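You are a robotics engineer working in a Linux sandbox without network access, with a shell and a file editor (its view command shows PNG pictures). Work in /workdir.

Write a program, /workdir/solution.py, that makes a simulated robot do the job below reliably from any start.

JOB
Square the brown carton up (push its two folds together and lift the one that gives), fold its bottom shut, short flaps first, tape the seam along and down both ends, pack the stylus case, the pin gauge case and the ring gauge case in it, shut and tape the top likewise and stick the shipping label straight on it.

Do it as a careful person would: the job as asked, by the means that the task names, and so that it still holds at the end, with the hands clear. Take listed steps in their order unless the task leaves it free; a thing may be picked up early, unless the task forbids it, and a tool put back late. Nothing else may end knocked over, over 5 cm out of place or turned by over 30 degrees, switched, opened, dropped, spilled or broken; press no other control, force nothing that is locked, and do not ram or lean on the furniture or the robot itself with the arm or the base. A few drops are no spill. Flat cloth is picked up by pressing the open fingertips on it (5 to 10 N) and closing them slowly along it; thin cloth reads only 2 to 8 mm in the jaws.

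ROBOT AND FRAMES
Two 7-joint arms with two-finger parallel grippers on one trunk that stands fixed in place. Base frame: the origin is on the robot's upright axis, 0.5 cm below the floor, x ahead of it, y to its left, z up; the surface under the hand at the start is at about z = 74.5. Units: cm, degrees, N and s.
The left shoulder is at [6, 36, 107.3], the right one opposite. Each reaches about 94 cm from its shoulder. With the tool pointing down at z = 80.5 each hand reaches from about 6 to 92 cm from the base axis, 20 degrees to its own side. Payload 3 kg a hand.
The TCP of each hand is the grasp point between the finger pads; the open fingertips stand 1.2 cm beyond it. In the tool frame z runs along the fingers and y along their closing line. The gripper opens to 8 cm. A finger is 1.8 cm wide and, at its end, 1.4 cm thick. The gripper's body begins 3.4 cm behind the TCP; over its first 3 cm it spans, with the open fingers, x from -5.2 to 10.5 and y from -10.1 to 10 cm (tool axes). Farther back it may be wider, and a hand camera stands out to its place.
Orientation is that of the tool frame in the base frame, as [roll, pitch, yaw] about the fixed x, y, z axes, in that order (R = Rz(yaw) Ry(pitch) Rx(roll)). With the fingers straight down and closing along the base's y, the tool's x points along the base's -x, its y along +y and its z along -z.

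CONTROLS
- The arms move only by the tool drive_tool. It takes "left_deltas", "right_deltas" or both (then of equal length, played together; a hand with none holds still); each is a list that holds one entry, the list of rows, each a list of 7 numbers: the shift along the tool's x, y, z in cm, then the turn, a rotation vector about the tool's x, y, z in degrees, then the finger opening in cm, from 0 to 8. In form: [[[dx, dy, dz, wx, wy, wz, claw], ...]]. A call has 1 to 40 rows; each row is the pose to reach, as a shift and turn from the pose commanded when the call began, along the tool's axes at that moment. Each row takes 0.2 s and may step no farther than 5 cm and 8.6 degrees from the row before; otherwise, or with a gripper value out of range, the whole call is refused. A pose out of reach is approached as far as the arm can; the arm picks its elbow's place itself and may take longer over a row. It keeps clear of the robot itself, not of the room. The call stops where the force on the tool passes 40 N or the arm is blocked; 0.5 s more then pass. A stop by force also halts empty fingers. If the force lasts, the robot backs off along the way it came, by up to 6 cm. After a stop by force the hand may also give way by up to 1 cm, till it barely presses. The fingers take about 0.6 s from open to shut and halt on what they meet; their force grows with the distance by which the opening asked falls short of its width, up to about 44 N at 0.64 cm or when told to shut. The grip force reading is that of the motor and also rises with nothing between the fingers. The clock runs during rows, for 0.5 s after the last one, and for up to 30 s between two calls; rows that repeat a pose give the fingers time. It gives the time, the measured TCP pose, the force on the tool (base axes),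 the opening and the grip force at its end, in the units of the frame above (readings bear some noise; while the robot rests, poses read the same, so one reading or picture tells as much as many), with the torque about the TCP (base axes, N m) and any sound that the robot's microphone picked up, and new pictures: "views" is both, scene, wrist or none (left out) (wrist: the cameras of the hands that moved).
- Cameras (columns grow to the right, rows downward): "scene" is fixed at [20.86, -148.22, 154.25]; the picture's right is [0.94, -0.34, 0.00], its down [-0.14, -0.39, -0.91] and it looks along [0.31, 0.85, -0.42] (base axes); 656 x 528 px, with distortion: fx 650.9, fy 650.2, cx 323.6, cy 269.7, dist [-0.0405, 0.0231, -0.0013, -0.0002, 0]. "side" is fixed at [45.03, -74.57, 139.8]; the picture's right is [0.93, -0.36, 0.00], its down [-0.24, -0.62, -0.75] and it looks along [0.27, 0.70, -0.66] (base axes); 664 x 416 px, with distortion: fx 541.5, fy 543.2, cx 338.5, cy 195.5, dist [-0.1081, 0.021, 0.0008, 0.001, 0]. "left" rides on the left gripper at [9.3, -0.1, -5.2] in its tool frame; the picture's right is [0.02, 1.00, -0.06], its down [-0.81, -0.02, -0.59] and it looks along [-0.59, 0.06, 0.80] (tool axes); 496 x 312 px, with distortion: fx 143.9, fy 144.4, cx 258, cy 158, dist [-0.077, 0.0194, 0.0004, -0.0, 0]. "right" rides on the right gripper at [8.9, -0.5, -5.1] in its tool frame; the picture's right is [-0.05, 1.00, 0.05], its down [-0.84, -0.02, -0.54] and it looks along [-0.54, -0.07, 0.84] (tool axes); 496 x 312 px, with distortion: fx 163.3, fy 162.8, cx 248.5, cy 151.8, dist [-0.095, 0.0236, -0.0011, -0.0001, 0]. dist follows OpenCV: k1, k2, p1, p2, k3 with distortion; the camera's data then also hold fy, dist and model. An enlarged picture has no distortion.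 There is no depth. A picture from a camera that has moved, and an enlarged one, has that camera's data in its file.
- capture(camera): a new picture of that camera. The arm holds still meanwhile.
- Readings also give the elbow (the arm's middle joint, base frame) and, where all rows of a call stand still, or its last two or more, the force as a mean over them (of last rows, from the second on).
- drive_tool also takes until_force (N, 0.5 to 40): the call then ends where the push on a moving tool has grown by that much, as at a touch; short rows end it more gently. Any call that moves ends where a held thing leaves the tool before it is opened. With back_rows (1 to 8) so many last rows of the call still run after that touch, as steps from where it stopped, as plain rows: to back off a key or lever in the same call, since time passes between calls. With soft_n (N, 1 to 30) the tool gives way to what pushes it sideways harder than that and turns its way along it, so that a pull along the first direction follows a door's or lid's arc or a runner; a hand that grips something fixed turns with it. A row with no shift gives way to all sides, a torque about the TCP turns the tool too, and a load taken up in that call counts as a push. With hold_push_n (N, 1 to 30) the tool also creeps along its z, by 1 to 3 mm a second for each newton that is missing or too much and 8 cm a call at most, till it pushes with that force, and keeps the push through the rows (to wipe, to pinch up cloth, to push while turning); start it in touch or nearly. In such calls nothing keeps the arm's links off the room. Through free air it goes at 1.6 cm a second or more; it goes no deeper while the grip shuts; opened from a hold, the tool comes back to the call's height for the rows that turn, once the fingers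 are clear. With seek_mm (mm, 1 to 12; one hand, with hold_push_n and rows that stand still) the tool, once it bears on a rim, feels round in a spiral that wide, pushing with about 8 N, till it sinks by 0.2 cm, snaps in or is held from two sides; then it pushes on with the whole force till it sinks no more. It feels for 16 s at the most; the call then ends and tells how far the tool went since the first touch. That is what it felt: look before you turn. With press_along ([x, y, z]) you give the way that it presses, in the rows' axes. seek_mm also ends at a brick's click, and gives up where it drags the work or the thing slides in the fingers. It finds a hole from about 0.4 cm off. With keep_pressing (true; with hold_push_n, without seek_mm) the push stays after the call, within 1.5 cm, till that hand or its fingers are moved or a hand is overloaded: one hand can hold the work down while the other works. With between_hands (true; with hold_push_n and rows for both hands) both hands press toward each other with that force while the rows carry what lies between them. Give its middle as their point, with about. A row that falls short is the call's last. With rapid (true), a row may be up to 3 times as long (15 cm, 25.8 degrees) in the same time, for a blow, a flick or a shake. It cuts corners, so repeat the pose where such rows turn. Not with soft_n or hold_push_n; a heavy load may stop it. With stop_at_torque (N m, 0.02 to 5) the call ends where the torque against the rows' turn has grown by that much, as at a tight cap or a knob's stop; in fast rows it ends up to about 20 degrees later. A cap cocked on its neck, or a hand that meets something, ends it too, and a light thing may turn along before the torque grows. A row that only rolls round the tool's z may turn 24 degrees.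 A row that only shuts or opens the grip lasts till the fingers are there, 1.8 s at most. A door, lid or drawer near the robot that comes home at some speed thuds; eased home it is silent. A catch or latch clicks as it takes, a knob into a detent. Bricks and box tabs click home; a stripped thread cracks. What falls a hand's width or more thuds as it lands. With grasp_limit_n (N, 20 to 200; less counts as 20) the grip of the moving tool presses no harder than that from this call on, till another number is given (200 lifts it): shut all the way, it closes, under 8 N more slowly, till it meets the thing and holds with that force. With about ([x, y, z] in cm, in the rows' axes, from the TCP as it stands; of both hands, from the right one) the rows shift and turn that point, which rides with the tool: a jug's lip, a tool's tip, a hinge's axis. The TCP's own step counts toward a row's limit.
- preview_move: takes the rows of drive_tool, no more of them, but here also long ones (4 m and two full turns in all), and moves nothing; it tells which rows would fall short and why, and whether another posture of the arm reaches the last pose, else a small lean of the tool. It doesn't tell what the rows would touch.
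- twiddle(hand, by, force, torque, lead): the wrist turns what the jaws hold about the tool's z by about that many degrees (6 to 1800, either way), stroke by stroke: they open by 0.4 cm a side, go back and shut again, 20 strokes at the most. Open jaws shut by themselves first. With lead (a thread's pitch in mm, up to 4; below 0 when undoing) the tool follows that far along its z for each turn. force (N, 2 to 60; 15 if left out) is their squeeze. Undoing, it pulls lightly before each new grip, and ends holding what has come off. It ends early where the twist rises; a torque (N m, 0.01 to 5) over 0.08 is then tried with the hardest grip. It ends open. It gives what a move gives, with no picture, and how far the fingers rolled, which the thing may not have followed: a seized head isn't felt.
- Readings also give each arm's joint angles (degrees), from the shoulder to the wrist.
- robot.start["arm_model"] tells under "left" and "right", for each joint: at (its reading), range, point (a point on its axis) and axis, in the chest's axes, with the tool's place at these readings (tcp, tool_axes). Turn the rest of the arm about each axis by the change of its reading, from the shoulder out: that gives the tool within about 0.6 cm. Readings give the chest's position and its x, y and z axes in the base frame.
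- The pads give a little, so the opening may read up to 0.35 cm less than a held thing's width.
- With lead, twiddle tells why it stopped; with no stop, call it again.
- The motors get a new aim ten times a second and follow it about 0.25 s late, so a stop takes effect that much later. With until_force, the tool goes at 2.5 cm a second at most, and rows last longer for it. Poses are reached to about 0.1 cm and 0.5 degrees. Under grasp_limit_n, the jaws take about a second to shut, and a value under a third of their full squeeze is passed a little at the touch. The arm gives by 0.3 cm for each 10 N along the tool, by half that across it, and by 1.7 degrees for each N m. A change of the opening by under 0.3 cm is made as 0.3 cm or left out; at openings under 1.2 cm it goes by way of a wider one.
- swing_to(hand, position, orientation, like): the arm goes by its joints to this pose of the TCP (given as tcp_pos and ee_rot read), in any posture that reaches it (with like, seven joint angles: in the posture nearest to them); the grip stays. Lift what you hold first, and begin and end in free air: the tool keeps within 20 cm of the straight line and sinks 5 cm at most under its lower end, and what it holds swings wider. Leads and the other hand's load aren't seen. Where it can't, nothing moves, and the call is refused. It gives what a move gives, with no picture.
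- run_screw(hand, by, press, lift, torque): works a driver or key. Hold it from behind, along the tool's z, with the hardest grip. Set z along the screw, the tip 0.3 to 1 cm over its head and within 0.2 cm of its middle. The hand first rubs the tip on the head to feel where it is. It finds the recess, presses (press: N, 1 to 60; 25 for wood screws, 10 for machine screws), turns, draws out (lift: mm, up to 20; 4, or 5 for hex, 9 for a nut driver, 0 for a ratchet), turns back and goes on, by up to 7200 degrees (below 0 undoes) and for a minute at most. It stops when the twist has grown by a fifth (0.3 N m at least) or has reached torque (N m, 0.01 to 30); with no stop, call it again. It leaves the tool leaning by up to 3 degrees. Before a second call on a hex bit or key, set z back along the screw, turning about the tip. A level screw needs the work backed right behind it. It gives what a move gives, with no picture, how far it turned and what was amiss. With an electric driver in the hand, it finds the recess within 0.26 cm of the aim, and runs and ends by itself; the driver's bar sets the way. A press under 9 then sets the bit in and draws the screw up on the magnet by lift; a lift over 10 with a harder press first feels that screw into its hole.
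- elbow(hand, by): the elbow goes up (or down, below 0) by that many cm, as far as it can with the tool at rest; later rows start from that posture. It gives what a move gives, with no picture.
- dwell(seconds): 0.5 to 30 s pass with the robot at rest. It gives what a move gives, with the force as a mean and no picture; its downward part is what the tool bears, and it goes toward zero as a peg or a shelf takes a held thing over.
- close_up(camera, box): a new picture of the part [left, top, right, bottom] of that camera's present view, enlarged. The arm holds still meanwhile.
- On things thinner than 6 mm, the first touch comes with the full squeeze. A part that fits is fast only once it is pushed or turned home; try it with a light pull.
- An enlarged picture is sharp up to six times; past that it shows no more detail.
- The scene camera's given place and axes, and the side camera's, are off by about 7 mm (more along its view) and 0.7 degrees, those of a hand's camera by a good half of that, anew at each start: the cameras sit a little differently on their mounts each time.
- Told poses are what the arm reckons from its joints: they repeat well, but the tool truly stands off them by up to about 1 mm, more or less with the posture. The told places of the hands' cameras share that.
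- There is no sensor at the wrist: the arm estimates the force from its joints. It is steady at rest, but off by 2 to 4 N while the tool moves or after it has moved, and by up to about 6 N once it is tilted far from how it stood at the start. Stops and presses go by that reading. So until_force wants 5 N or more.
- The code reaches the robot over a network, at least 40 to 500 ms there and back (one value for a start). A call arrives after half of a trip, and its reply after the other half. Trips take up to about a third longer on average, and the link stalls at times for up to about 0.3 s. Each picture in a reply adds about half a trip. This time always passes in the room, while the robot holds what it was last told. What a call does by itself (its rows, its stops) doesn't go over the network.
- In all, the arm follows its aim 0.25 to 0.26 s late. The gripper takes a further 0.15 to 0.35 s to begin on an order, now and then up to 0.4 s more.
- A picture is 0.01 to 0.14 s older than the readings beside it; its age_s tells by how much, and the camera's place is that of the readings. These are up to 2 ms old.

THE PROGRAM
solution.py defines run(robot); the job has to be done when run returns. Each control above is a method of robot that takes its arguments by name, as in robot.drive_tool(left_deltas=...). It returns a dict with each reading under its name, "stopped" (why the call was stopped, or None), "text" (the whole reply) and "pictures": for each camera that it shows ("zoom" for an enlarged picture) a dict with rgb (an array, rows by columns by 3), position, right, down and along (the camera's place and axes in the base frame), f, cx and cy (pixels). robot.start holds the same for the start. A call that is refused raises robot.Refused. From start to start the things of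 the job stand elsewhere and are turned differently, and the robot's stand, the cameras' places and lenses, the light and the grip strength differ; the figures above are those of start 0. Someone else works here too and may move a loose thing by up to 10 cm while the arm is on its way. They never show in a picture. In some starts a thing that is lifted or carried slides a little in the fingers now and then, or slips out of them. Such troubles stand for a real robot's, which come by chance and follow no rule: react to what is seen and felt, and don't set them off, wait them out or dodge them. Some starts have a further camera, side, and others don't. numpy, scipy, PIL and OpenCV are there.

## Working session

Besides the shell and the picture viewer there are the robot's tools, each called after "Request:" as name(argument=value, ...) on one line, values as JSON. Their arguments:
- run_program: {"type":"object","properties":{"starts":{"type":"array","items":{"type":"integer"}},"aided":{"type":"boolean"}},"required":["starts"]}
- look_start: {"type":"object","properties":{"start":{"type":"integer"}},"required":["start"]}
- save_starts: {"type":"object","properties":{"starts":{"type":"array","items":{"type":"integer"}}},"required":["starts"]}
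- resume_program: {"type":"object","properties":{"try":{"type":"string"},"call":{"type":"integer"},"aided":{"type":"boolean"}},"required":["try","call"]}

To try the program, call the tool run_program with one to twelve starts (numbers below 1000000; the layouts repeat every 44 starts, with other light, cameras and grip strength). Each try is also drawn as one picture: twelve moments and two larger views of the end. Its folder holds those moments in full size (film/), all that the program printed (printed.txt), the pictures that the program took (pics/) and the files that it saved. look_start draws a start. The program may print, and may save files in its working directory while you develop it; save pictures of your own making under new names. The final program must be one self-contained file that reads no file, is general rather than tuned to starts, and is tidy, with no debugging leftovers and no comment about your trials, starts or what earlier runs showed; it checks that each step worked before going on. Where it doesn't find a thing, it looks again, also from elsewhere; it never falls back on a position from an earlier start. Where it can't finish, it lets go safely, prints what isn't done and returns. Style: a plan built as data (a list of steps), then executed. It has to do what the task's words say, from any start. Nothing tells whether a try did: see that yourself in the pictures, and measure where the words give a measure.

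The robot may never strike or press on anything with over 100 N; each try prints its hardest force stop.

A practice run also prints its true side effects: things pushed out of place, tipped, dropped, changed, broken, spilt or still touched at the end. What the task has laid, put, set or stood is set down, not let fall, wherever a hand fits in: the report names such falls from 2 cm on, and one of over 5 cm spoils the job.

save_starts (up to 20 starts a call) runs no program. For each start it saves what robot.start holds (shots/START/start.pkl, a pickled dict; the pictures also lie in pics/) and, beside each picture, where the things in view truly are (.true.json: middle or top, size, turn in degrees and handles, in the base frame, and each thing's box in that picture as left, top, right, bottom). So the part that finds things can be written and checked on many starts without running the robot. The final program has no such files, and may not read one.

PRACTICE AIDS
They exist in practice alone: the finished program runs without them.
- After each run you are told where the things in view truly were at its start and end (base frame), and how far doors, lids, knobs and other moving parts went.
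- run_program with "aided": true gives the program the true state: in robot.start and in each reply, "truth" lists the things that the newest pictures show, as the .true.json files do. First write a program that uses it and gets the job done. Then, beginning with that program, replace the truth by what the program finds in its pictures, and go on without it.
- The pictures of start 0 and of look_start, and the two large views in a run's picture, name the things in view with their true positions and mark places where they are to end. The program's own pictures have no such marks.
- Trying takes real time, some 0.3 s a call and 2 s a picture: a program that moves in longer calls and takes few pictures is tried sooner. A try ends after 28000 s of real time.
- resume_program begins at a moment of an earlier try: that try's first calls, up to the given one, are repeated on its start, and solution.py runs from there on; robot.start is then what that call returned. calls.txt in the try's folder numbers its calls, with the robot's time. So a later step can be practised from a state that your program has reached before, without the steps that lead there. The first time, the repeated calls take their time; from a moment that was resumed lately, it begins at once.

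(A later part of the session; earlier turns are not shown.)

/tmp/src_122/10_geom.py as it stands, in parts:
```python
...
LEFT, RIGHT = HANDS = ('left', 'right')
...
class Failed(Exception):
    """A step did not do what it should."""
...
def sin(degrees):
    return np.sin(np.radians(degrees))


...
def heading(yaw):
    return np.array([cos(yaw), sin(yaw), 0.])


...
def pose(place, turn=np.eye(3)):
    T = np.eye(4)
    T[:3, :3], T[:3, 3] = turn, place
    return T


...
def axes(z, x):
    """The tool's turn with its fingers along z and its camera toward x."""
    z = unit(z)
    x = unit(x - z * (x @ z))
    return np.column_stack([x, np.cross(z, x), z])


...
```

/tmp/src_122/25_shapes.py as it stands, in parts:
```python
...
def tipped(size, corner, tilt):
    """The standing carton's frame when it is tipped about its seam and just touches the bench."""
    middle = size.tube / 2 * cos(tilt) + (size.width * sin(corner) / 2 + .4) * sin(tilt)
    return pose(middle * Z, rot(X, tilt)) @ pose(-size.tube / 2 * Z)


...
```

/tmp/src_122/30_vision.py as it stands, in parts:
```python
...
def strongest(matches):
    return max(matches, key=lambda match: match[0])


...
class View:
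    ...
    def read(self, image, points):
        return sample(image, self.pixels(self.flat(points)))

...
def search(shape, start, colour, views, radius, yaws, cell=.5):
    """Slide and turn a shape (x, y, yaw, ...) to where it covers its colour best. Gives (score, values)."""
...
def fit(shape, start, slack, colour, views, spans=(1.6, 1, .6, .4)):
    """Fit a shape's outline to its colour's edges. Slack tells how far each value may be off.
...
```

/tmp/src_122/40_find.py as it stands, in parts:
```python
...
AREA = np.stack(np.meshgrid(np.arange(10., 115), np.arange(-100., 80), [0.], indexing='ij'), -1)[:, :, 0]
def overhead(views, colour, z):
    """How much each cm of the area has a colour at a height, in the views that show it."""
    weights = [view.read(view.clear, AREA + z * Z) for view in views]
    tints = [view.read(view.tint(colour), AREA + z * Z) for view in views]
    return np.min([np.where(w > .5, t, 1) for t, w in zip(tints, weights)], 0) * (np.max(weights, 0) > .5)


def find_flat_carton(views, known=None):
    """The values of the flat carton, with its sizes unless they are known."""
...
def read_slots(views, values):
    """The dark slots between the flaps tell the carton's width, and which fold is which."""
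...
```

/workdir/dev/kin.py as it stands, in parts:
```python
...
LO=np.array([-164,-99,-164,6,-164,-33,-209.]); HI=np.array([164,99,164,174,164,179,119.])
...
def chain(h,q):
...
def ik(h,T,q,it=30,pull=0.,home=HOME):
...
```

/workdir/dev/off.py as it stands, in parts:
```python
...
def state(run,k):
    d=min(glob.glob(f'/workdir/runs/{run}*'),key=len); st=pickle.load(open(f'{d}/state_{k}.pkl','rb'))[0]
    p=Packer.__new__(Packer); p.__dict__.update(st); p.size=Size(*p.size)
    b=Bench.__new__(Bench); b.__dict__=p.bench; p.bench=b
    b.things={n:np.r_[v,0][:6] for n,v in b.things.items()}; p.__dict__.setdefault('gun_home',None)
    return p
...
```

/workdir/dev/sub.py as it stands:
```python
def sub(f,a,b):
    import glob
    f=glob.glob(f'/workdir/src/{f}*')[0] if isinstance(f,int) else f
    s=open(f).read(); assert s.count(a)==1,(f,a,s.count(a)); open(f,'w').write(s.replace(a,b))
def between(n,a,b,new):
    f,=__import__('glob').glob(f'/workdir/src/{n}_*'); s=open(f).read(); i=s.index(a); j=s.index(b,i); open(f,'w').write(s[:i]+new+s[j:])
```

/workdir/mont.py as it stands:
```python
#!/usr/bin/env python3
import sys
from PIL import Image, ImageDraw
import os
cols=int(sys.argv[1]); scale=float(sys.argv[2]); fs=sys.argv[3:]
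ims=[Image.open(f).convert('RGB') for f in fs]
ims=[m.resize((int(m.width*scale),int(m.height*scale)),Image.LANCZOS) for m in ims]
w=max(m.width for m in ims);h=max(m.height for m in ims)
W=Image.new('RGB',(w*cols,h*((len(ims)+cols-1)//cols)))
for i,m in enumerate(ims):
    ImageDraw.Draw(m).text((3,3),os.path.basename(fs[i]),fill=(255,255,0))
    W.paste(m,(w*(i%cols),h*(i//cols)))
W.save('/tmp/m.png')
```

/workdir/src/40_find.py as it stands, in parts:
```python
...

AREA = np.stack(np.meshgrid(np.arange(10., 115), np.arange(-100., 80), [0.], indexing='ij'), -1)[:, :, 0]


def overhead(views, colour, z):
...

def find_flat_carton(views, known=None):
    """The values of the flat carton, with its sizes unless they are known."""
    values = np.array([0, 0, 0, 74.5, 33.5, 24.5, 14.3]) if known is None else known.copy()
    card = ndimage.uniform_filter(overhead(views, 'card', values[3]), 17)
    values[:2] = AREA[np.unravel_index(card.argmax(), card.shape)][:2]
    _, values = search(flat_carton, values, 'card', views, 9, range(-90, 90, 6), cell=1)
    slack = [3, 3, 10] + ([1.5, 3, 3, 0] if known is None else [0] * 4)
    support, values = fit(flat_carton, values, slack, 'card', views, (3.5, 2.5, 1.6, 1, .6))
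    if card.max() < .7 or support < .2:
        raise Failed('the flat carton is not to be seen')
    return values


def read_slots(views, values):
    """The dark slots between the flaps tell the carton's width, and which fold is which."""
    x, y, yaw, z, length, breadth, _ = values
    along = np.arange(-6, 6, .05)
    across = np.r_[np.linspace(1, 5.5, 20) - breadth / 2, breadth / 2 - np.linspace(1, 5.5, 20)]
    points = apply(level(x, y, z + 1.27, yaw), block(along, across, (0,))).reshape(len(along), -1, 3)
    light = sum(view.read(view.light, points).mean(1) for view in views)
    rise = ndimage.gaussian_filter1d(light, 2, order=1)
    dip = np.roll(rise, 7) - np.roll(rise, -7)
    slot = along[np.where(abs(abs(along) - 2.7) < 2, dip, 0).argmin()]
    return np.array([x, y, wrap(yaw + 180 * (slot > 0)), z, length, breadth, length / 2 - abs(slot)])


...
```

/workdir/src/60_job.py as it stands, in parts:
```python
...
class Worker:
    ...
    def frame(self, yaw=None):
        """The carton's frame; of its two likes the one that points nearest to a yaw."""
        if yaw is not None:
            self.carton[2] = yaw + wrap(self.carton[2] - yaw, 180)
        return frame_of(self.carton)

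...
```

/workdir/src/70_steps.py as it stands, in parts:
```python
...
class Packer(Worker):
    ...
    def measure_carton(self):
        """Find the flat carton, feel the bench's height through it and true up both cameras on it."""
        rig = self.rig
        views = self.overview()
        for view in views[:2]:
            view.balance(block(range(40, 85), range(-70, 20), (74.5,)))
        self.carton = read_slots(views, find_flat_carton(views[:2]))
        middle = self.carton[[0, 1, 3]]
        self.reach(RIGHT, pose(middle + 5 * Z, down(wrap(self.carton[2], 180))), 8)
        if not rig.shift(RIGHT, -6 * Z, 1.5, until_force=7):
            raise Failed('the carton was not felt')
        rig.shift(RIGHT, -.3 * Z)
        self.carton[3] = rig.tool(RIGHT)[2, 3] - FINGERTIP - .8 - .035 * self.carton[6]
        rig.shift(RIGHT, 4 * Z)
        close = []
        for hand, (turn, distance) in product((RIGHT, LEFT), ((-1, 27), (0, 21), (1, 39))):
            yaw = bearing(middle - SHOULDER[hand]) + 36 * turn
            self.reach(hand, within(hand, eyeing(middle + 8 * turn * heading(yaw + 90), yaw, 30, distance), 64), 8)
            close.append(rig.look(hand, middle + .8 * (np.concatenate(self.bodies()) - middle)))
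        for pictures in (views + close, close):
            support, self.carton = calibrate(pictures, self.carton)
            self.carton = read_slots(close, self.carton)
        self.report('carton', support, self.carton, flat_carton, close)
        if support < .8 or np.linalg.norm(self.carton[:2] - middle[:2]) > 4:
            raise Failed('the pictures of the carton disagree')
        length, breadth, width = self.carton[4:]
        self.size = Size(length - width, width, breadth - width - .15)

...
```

```bash
cd /workdir && python3 - <<'E'
exec(open('dev/sub.py').read())
between(40,"def find_flat_carton(","def read_slots(",'''def find_flat_carton(views):
    """The rough values of the flat carton."""
    card = ndimage.uniform_filter(overhead(views, 'card', BENCH_TOP), 17)
    x, y, _ = AREA[np.unravel_index(card.argmax(), card.shape)]
    guesses = [np.array([x, y, 0, BENCH_TOP, length, breadth, 14]) for length, breadth in product((30.5, 33, 35.5), (22.5, 25))]
    _, values = strongest(search(flat_carton, guess, 'card', views, 9, range(-90, 90, 6), cell=1) for guess in guesses)
    support, values = fit(flat_carton, values, (3, 3, 10, 1.5, 2, 2, 0), 'card', views, (2, 1.6, 1, .6))
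    if card.max() < .7 or support < .2:
        raise Failed('the flat carton is not to be seen')
    return values


''')
sub(40,"indexing='ij'), -1)[:, :, 0]\n","indexing='ij'), -1)[:, :, 0]\nBENCH_TOP = 74.5  # roughly, until it has been felt\n")
sub(70,"range(-70, 20), (74.5,)))","range(-70, 20), (BENCH_TOP,)))")
E
grep -n find_flat_carton src/*; ./mont.py 3 0.7 runs/122_start44/fit_0{12,14,16,18,20,22}_carton.jpg
cat > /tmp/a.py <<'E'
exec(open('/workdir/dev/off.py').read())
import kin
from kin import ik,chain
kin.HI[:]=400; kin.LO[:]=-400
def pinch(size,corner,tilt,c0=62):
    across=heading(max(corner,c0))
    return tipped(size,corner,tilt)@pose((size.length/2+.2/sin(corner))*X+(size.width/2-5.2)*heading(corner)+(size.tube-1.1)*Z,axes(-Z-across,-across))
def null(T,q,n,s):
    out=[];prev=None
    for k in range(n):
        F,P,A,_=chain(RIGHT,q); J=np.vstack([np.cross(A,F[:3,3]-P).T/30,A.T]); v=np.linalg.svd(J)[2][-1]
        v=v*np.sign(v@prev if prev is not None else s*v[6]); prev=v
        q,e=ik(RIGHT,T,q+5*v,20)
        if k%5==4: out.append((int(q[4]),int(P[3][1]+36)))
    return out
for d,q in (('122_start59',[-63,-66,111,160,164,48,-60]),('122_start38',[-39,-59,109,156,164,31,-62]),('120_start13',[-72,-38,106,157,161,45,-88]),('120_start15',[30,17,-20,150,159,44,-121])):
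  for dy in (0,12):
    p=state(d,4); p.carton[2]+=dy; T=p.frame()@pinch(p.size,p.carton[4],90); q1,e=ik(RIGHT,T,q,50)
    print(d,dy,q1.round(),*null(T,q1,35,-1)[::-1],'|',*null(T,q1,15,1))
E
python3 /tmp/a.py
```

```text
src/40_find.py:16:def find_flat_carton(views):
src/70_steps.py:18:        self.carton = read_slots(views, find_flat_carton(views[:2]))
122_start59 0 [-71. -70. 116. 153. 166.  49. -61.] (178, 3) (177, 6) (175, 9) (173, 13) (171, 19) (169, 24) (167, 29) | (166, 31) (168, 29) (171, 24)
122_start59 12 [-79. -75. 114. 154. 161.  68. -67.] (154, 1) (153, 4) (152, 8) (152, 12) (152, 18) (153, 24) (156, 29) | (167, 32) (174, 29) (181, 24)
122_start38 0 [-48. -62. 114. 150. 165.  33. -62.] (195, 9) (194, 11) (192, 13) (189, 16) (184, 20) (178, 23) (171, 26) | (160, 26) (157, 24) (156, 19)
122_start38 12 [-54. -66. 111. 154. 159.  52. -68.] (170, 7) (169, 9) (167, 12) (165, 14) (163, 18) (160, 23) (159, 27) | (161, 28) (164, 25) (169, 20)
120_start13 0 [-80. -44. 116. 148. 163.  40. -88.] (180, 0) (178, 3) (176, 6) (174, 9) (172, 12) (169, 16) (166, 21) | (161, 29) (161, 31) (162, 30)
120_start13 12 [-89. -45. 114. 148. 149.  55. -91.] (155, -1) (153, 1) (151, 4) (149, 7) (148, 10) (147, 14) (147, 20) | (152, 29) (157, 32) (164, 31)
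120_start15 0 [  34.   19.  -20.  146.  168.   37. -131.] (189, -23) (184, -17) (179, -11) (175, -5) (173, -1) (170, 1) (169, 5) | (166, 10) (164, 15) (162, 21)
120_start15 12 [  29.   21.  -21.  144.  145.   41. -123.] (177, -22) (166, -18) (158, -12) (152, -7) (148, -3) (147, 0) (145, 3) | (144, 9) (145, 14) (147, 21)
```

View /tmp/m.png

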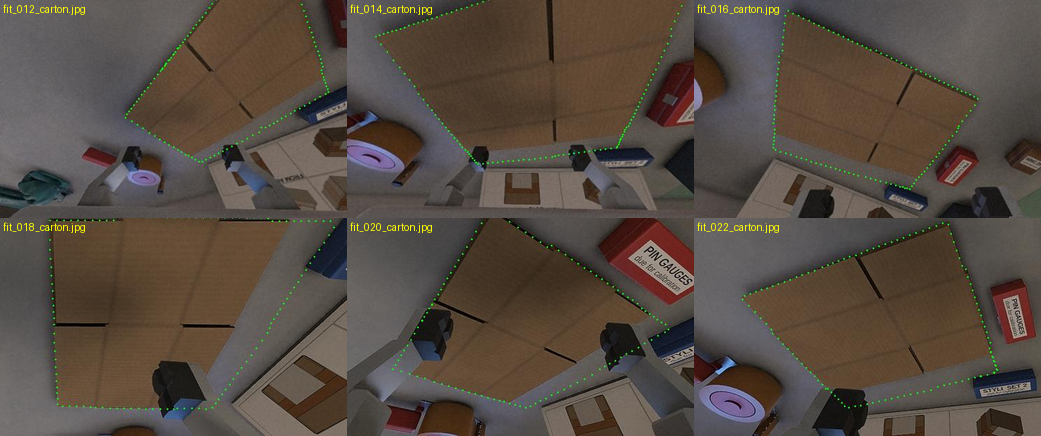

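```bash
cd /workdir && ls && wc -l src/*.py && cat src/10_geom.py src/20_rig.py src/25_shapes.py
```

```text
__pycache__
build.py
dev
ex.sh
gl.sh
last.sh
lg.sh
mont.py
pics
runs
see.sh
shots
sm.sh
solution.py
sq.sh
src
start0
xp.sh
   139 src/10_geom.py
   171 src/20_rig.py
   150 src/25_shapes.py
   218 src/30_vision.py
   150 src/40_find.py
   280 src/45_ways.py
   108 src/50_bench.py
   462 src/60_job.py
   421 src/70_steps.py
    60 src/90_plan.py
  2159 total
"""Square up a carton, shut and tape its bottom, pack three cases, shut and tape its top and label it.

The job is the list PLAN at the end of this file. Units are cm, degrees, N and s; poses are 4 x 4 matrices
in the base frame.
"""
import warnings
from collections import namedtuple
from contextlib import suppress
from copy import copy
from itertools import product

import cv2
import numpy as np
from scipy import ndimage
from scipy.spatial.transform import Rotation

warnings.filterwarnings('ignore', 'Gimbal lock')

X, Y, Z = np.eye(3)
LEFT, RIGHT = HANDS = ('left', 'right')
SIDE = {LEFT: 1, RIGHT: -1}
OTHER = {LEFT: RIGHT, RIGHT: LEFT}


class Failed(Exception):
    """A step did not do what it should."""


class Refusal(Failed):
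    """The robot would not take a call."""


class Jolt(Failed):
    """The force on a hand has stopped a move."""


class FalseAlarm(Jolt):
    """Open fingers that no longer bear on the carton have stopped a move, as if they had lost a load."""


class OutOfReach(Failed):
    """An arm could not follow its way."""


# ---------------------------------------------------------------- geometry

def sin(degrees):
    return np.sin(np.radians(degrees))


def cos(degrees):
    return np.cos(np.radians(degrees))


def wrap(degrees, period=360):
    return (degrees + period / 2) % period - period / 2


def ramp(value, zero, one):
    return np.clip((value - zero) / (one - zero), 0, 1)


def unit(v):
    return np.asarray(v, float) / np.linalg.norm(v)


def heading(yaw):
    return np.array([cos(yaw), sin(yaw), 0.])


def bearing(v):
    return np.degrees(np.arctan2(v[1], v[0]))


def rot(axis, degrees):
    return cv2.Rodrigues(unit(axis) * np.radians(degrees))[0]


def pose(place, turn=np.eye(3)):
    T = np.eye(4)
    T[:3, :3], T[:3, 3] = turn, place
    return T


def level(x, y, z, yaw):
    return pose([x, y, z], rot(Z, yaw))


def inverse(T):
    return pose(-T[:3, :3].T @ T[:3, 3], T[:3, :3].T)


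def apply(T, points):
    return np.asarray(points, float) @ T[:3, :3].T + T[:3, 3]


def spread(frames, points):
    """The points in each of many frames."""
    return points @ np.swapaxes(frames[..., :3, :3], -1, -2) + frames[..., None, :3, 3]


def axes(z, x):
    """The tool's turn with its fingers along z and its camera toward x."""
    z = unit(z)
    x = unit(x - z * (x @ z))
    return np.column_stack([x, np.cross(z, x), z])


def down(yaw):
    """Fingers straight down, the camera looking along the yaw."""
    return axes(-Z, -heading(yaw))


def leaning(toward, lean):
    """Fingers tipped out of the vertical toward a level direction, the camera on the upper side."""
    return axes(toward * sin(lean) - Z * cos(lean), toward * cos(lean) + Z * sin(lean))


def shifted(T, by):
    return pose(T[:3, 3] + by, T[:3, :3])


def apart(A, B):
    """The distance and the angle between two poses."""
    turn = np.clip((np.trace(A[:3, :3].T @ B[:3, :3]) - 1) / 2, -1, 1)
    return np.linalg.norm(A[:3, 3] - B[:3, 3]), np.degrees(np.arccos(turn))


def blend(A, B, share):
    turn = cv2.Rodrigues(A[:3, :3].T @ B[:3, :3])[0]
    return pose(A[:3, 3] + share * (B[:3, 3] - A[:3, 3]), A[:3, :3] @ cv2.Rodrigues(share * turn)[0])


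def block(xs, ys, zs):
    return np.array(list(product(xs, ys, zs)), float)


def drum(x, y, radius, zs):
    return np.array([[x + radius * cos(a), y + radius * sin(a), z] for a in range(0, 360, 18) for z in zs])


# ---------------------------------------------------------------- the robot

FINGERTIP = 1.2
SHOULDER = {hand: np.array([6, 36 * SIDE[hand], 107.3]) for hand in HANDS}
POSTURE = [0., 0., 0., 120., 0., 60., 0.]
SINKING = 11  # cm/s at most, so that a hand never comes down hard on anything


def stretch(hand, tools):
    """How far the wrist is from the shoulder, for one tool pose or many."""
    along = tools[..., :3, 2]
    arm = tools[..., :3, 3] - 20.7 * along - SHOULDER[hand]
    return np.hypot((arm * along).sum(-1), np.linalg.norm(np.cross(arm, along), axis=-1) - 8.8)


def within(hand, T, longest):
    """A pose, drawn toward the shoulder until the arm is stretched no farther than that."""
    options = np.array([shifted(T, -by * heading(bearing(T[:3, 3] - SHOULDER[hand]))) for by in range(30)])
    return options[np.maximum(stretch(hand, options), longest).argmin()]


def rows(start, way):
    """A list of (pose, opening) as the rows that the robot takes."""
    steps = [(inverse(start) @ T, opening) for T, opening in way]
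    return [[[float(v) for v in (*D[:3, 3], *Rotation.from_matrix(D[:3, :3]).as_rotvec(degrees=True), opening)]
             for D, opening in steps]]


class Rig:
    """The two hands and their cameras, driven by poses."""

    def __init__(self, robot):
        self.robot, self.reading, self.heard = robot, robot.start, ''
        self.aim = {hand: self.tool(hand) for hand in HANDS}
        self.claw = {hand: 8. for hand in HANDS}
        self.eyes = {hand: {'mount': np.zeros(6)} for hand in HANDS}

    def tool(self, hand):
        turn = Rotation.from_euler('xyz', self.reading[hand + '_ee_rot'], degrees=True)
        return pose(self.reading[hand + '_tcp_pos'], turn.as_matrix())

    def force(self, hand):
        return np.array(self.reading[hand + '_contact_force'])

    def squeeze(self):
        """How hard the hands press toward each other."""
        return (self.force(LEFT) - self.force(RIGHT)) @ unit((self.tool(LEFT) - self.tool(RIGHT))[:3, 3]) / 2

    def opening(self, hand):
        return self.reading[hand + '_finger_gap']

    def winding(self, hand):
        """How far the shoulder, the upper arm and the forearm are turned."""
        return np.abs(self.reading[hand + '_joint angles'])[[0, 2, 4]]

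    def sounds(self):
        """What has been heard since this was last asked."""
        heard, self.heard = self.heard, ''
        return heard

    def call(self, control, **arguments):
        try:
            reply = getattr(self.robot, control)(**arguments)
        except self.robot.Refused as refusal:
            raise Refusal(f'{control} was refused: {refusal}') from None
        if 'left_tcp_pos' in reply:
            self.reading = reply
            self.heard += ' '.join(line for line in reply['text'].splitlines() if line.startswith('heard'))
        return reply

    def move(self, ways, speed=20, spin=42, **options):
        """Lead the hands in step through their stations, each a pose or (pose, opening).

        Speed is in cm/s and spin in degrees/s. Tells whether a touch that was asked for ended the move."""
        ways = {hand: way if isinstance(way, list) else [way] for hand, way in ways.items()}
        paths = {hand: [(self.aim[hand], self.claw[hand])] for hand in ways}
        for k in range(max(map(len, ways.values()))):
            legs = {}
            for hand, way in ways.items():
                start, opening = paths[hand][-1]
                goal = way[min(k, len(way) - 1)]
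                legs[hand] = (start, *goal) if isinstance(goal, tuple) else (start, goal, opening)
            seconds = max(np.divide((*apart(start, goal), start[2, 3] - goal[2, 3]), (speed, spin, SINKING)).max()
                          for start, goal, _ in legs.values())
            count = max(int(np.ceil(seconds / .2)), 1)
            for hand, (start, goal, opening) in legs.items():
                paths[hand] += [(blend(start, goal, (n + 1) / count), opening) for n in range(count)]
        return self.follow({hand: path[1:] for hand, path in paths.items()}, options, jolts=.9 + (speed < 8))

    def follow(self, paths, options, jolts):
        """Play rows call by call, going on after so many jolts: card that snaps into place can stop a slow move."""
        while all(paths.values()):
            count = min([40] + [k for hand, path in paths.items() for k, (T, _) in enumerate(path[:40])
                                if apart(self.aim[hand], T)[1] > 165])
            try:
                if self.drive({hand: path[:count] for hand, path in paths.items()}, options):
                    return True
            except Jolt as jolt:
                jolts -= .2 if isinstance(jolt, FalseAlarm) else 1
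                misses = np.max([[sum(apart(self.aim[hand], T)) for T, _ in path[:count]] for hand, path in paths.items()], 0)
                if jolts < 0 or misses.min() > 4:
                    raise
                return self.follow({hand: path[misses.argmin():] for hand, path in paths.items()}, options, jolts)
            paths = {hand: path[count - 1:] if path[count:] else [] for hand, path in paths.items()}
        return False

    def drive(self, paths, options):
        deltas = {hand + '_deltas': rows(self.aim[hand], path) for hand, path in paths.items()}
        reply = self.call('drive_tool', **deltas, **options)
        stopped, short = reply['stopped'], False
        for hand, path in paths.items():
            self.aim[hand], self.claw[hand] = path[-1]
            distance, angle = apart(self.aim[hand], self.tool(hand))
            beyond = f'{hand} hand out of reach' in reply['text']
            short |= beyond and (distance > 1.2 or angle > 6)
            if stopped or (distance > .35 or angle > 1.5) and (beyond or np.linalg.norm(self.force(hand)) < 4):
                self.aim[hand] = self.tool(hand)
        if stopped and any(f'({hand} hand): the held thing left' in stopped and self.claw[hand] > 2 for hand in paths):
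            raise FalseAlarm(stopped)
        if stopped and 'as was asked' not in stopped:
            raise (Jolt if 'passed its limit' in stopped and 'other arm' not in stopped else Failed)(stopped)
        if short and not stopped:
            raise OutOfReach('a pose is out of reach')
        return bool(stopped)

    def shift(self, hand, by, speed=20, **options):
        return self.move({hand: shifted(self.aim[hand], by)}, speed, **options)

    def press(self, hand, way, force, step=.2, sound=None):
        """Creep along a direction until the push has grown by a force or a sound is heard. Gives the shift."""
        idle, known = self.force(hand), len(self.heard)
        for count in range(1, 11):
            self.shift(hand, step * way)
            if (idle - self.force(hand)) @ way > force or sound and sound in self.heard[known:]:
                return count * step * way
        raise Failed(f'the {hand} hand feels nothing where it should')

    def wait(self, seconds):
        self.call('dwell', seconds=seconds)

    def grip(self, hand, opening, **options):
        self.move({hand: [(self.aim[hand], opening)] * 3}, 1, **options)
        return self.opening(hand)

    def clasp(self, hand, width, **options):
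        """Shut the fingers on a hard thing, meeting it in small steps so that they don't strike it."""
        self.move({hand: [(self.aim[hand], width + gap) for gap in np.arange(1.2, -.5, -.32)]}, 1, **options)
        return self.grip(hand, 0)

    def swing(self, hand, T):
        """Go to a pose by the joints, into the arm's easiest posture."""
        self.call('swing_to', hand=hand, position=T[:3, 3].tolist(), like=POSTURE,
                  orientation=Rotation.from_matrix(T[:3, :3]).as_euler('xyz', degrees=True).tolist())
        self.aim[hand] = self.tool(hand)

    def look(self, hand, at=None):
        """A picture of a hand's camera, enlarged round some points if they are given."""
        eye, tool = self.eyes[hand], self.tool(hand)
        if at is None:
            picture = self.call('capture', camera=hand)['pictures'][hand]
            eye['last'] = View(picture, self.tool(hand), self.opening(hand), eye)
            return eye['last']
        last = eye['last']
        pixels = last.pixels(last.flat(apply(last.tool @ inverse(tool), at)))
        size = np.array(last.clear.shape[::-1])
        half = size * np.clip((np.ptp(pixels, axis=0) / size).max() * .75, 1 / 12, 1 / 2)
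        middle = np.clip((pixels.min(0) + pixels.max(0)) / 2, half, size - half)
        box = np.r_[middle - half, middle + half].round().astype(int).tolist()
        return View(self.call('close_up', camera=hand, box=box)['pictures']['zoom'], tool, self.opening(hand), eye)


# ---------------------------------------------------------------- shapes of the hand and the things

def hand_parts(opening):
    """Convex parts that enclose the fingers and the gripper's body, in the tool frame."""
    inner = opening / 2 - .4
    fingers = [np.r_[block((-1.3, 1.3), (s * inner, s * (inner + 2.2)), (1.7,)),
                     block((-1.6, 1.6), (s * inner, s * (inner + 3.8)), (-3.5,))] for s in (1, -1)]
    return fingers + [block((-3, 2.6), (-10.4, 10.4), (-3.2, -5))]


def hand_points(opening):
    """Points on the fingers, the gripper, its camera and the wrist, in the tool frame."""
    fingers = [block((-.9, .9), (-y, y), (z,)) for y, z in np.linspace((opening / 2 + 1.4, 1.2), (opening / 2 + 2.6, -2.7), 5)]
    return np.concatenate([*fingers, block((-1.9, 1.9), np.linspace(-10.2, 10.2, 21), (-3.5,)),
                           block((-2.4, 2.4), (-10.2, -7, 7, 10.2), (-5, -7, -9)), block((-5.2,), (-2, 2), (-5, -9.5)),
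                           block((4, 6), (0,), (-4.7,)), block((8, 10.5), (-1.2, 1.2), (-4, -6.4)),
                           drum(0, 0, 5.5, (-14, -20, -27))[::2]])


def skin(bodies):
    """Points spread through convex bodies."""
    return np.concatenate([np.linspace(body[:, None], body, 9).reshape(-1, 3) for body in bodies])


def flat_carton(values):
    """The flat carton. Its x runs from the fold that stays to the fold that gives."""
    x, y, yaw, z, length, breadth, width = values
    a, b, wall, rise = length / 2, breadth / 2, (breadth - width) / 2, .035 * width

    def slab(start, end, half, low, high, thickness=.4):
        return np.r_[block((start,), (-half, half), (low, low + thickness)), block((end,), (-half, half), (high, high + thickness))]
    parts = (slab(-a, a, wall, 0, rise, .8),
             slab(.35 - a, a - width - .35, b, 0, 0), slab(a - width + .35, a - .35, b - .45, 0, rise),
             slab(.35 - a, width - a - .35, b - .45, .4, rise + .4), slab(width - a + .35, a - .35, b, rise + .4, rise + .4))
    return [apply(level(x, y, z, yaw), part) for part in parts]


class Size(namedtuple('Size', 'length width height')):
    """The carton's measures between its creases."""

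    @property
    def flap(self):
        return self.width / 2 + .2

    @property
    def tube(self):
        return self.height + 2 * self.flap


FLOOR = .75  # the height of the carton's floor on its two layers of flaps


def open_carton(size, rim, lying=False):
    """The shape of the opened carton, its x along the seam and its upper flaps hinged at the height rim.

    Its values are x, y, yaw, z, the angle of its corners and the bends of the short and the long flaps."""
    def shape(values):
        x, y, yaw, z, corner, short, long = values
        along, across = size.length / 2 * X, size.width / 2 * heading(corner)
        walls, flaps, slab = [], [], block((-1, 1), (-1, 1), (0, 1))
        for side, (out, hinge, bend, drop) in product((1, -1), ((along, across, short, .4), (across, along, long, 0))):
            inward = -side * unit(out - unit(hinge) * (out @ unit(hinge)))
            foot = side * out - .2 * inward
            edges = [hinge - .35 * unit(hinge), .2 * (inward * cos(bend) - Z * sin(bend)),
                     size.flap * (inward * sin(bend) + Z * cos(bend))]
            walls.append(foot + slab @ [hinge, .2 * inward, (rim if short else rim + size.flap - .2) * Z])
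            flaps.append(foot + (rim - drop) * Z + slab @ edges)
        parts = [np.concatenate(walls)] + flaps * bool(short)
        frame = level(x, y, z, yaw) @ (tipped(size, corner, 90) if lying else np.eye(4))
        return [apply(frame, part) for part in parts]
    return shape


def tipped(size, corner, tilt):
    """The standing carton's frame when it is tipped about its seam and just touches the bench."""
    middle = size.tube / 2 * cos(tilt) + (size.width * sin(corner) / 2 + .4) * sin(tilt)
    return pose(middle * Z, rot(X, tilt)) @ pose(-size.tube / 2 * Z)


def upright_at(x, y, yaw, z):
    """The values of a rigid thing: its place, its scale and the number of the face that it rests on."""
    return np.array([x, y, yaw, z, 1., 0])


def rigid(*faces):
    return lambda values: [apply(frame_of(values), part * values[4]) for part in faces[int(values[5])]]


def frame_of(values):
    return level(*values[[0, 1, 3, 2]])


def box(length, width, height):
    slab = block((-.5, .5), (-.5, .5), (0, 1))
    return rigid([slab * [length, width, height]], [slab * [length, height, width]])


# The tape gun lies on its side; its x runs from the middle of the handle to the head.
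HANDLE = block((-6, 6.8), (-1.1, 1.1), (1.4, 4.4))
ROLL = drum(12.8, 2.7, 5.5, (.5, 5.3))
HUB = drum(12.8, 2.7, 3.7, (5.4,))
BUTT, ROLLER = np.array([[-4.3, 0, 2.9], [23.4, -3.6, 2.9]])
PLATE = np.array([[x, y, z] for x, y in ((5.3, -1.7), (23.2, -4.3), (23.7, -3.4), (15.8, 3.6), (5.3, 3.7)) for z in (0, .3)])
GUN_PARTS = HANDLE, ROLL, PLATE, np.r_[drum(*ROLLER[:2], 1.3, (.5, 5.3)), block((15,), (-2.5, 0), (.5, 5.3))]
UPRIGHT, OVERTURNED, ROLL_UP, ROLL_DOWN = range(4)
GUN_RESTS = [pose(height * Z, rot(Y, -pitch) @ rot(X, roll)) @ pose(-BUTT[2] * Z)
             for roll, pitch, height in ((0, 0, 2.9), (180, 0, 2.8), (90, 7, 1.8), (-90, 22, 3.2))]


def gun(*parts):
    """The gun's shape, of some of its parts for each face that it may rest on."""
    return rigid(*([apply(rest, part) for part in some] for rest, some in zip(GUN_RESTS, parts)))


def gun_grasp(along=5, depth=2.6, droop=8):
    """The right hand's pose on the gun's handle."""
    return pose([along, 0, depth], down(0) @ rot(Y, -droop))


# A thing's shape, its colour for each face that it may rest on, after how many degrees it looks the same again, and
# the room that it takes up.
Kind = namedtuple('Kind', 'shape colours symmetry bulk')
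GUN, FEEDER, PINS, STYLI, RING = 'tape gun', 'label feeder', 'pin gauge case', 'stylus case', 'ring gauge case'
CASES = {STYLI: (10.8, 3.2, 2.55), PINS: (8.4, 4.5, 2.95), RING: (5.3, 5.3, 3.15)}
KINDS = {
    GUN: Kind(gun([HANDLE, HUB], *[GUN_PARTS] * 3), ['red'] + ['orange or shiny'] * 3, 360, gun(*[GUN_PARTS] * 4)),
    FEEDER: Kind(box(11.4, 11.4, 7.4), ['black'], 90, box(13.5, 13.5, 7.6)),
    PINS: Kind(box(*CASES[PINS]), ['red'] * 2, 180, box(*CASES[PINS])),
    STYLI: Kind(box(*CASES[STYLI]), ['blue'] * 2, 180, box(*CASES[STYLI])),
    RING: Kind(box(*CASES[RING]), ['brown'] * 2, 90, box(*CASES[RING])),
}
FEEDER_TOP = 7.55
LABEL = Kind(box(11.4, 7.6, .02), ['white'], 180, None)


def symmetry_of(kind, values):
    return int(max(kind.symmetry, 180 * values[5]))


def change(name, before, after):
    """How far a thing is from lying as it did."""
    x, y, yaw, _, _, face = after - before
    return np.linalg.norm([x, y, wrap(yaw, symmetry_of(KINDS[name], after)) / 6, 4 * bool(face)])


def measures(name, values):
    """The length, width and height of a case as it lies, or those of the gun's handle."""
    return np.ptp(KINDS[name].shape(np.r_[0, 0, 0, 0, values[4:]])[0], axis=0)
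```

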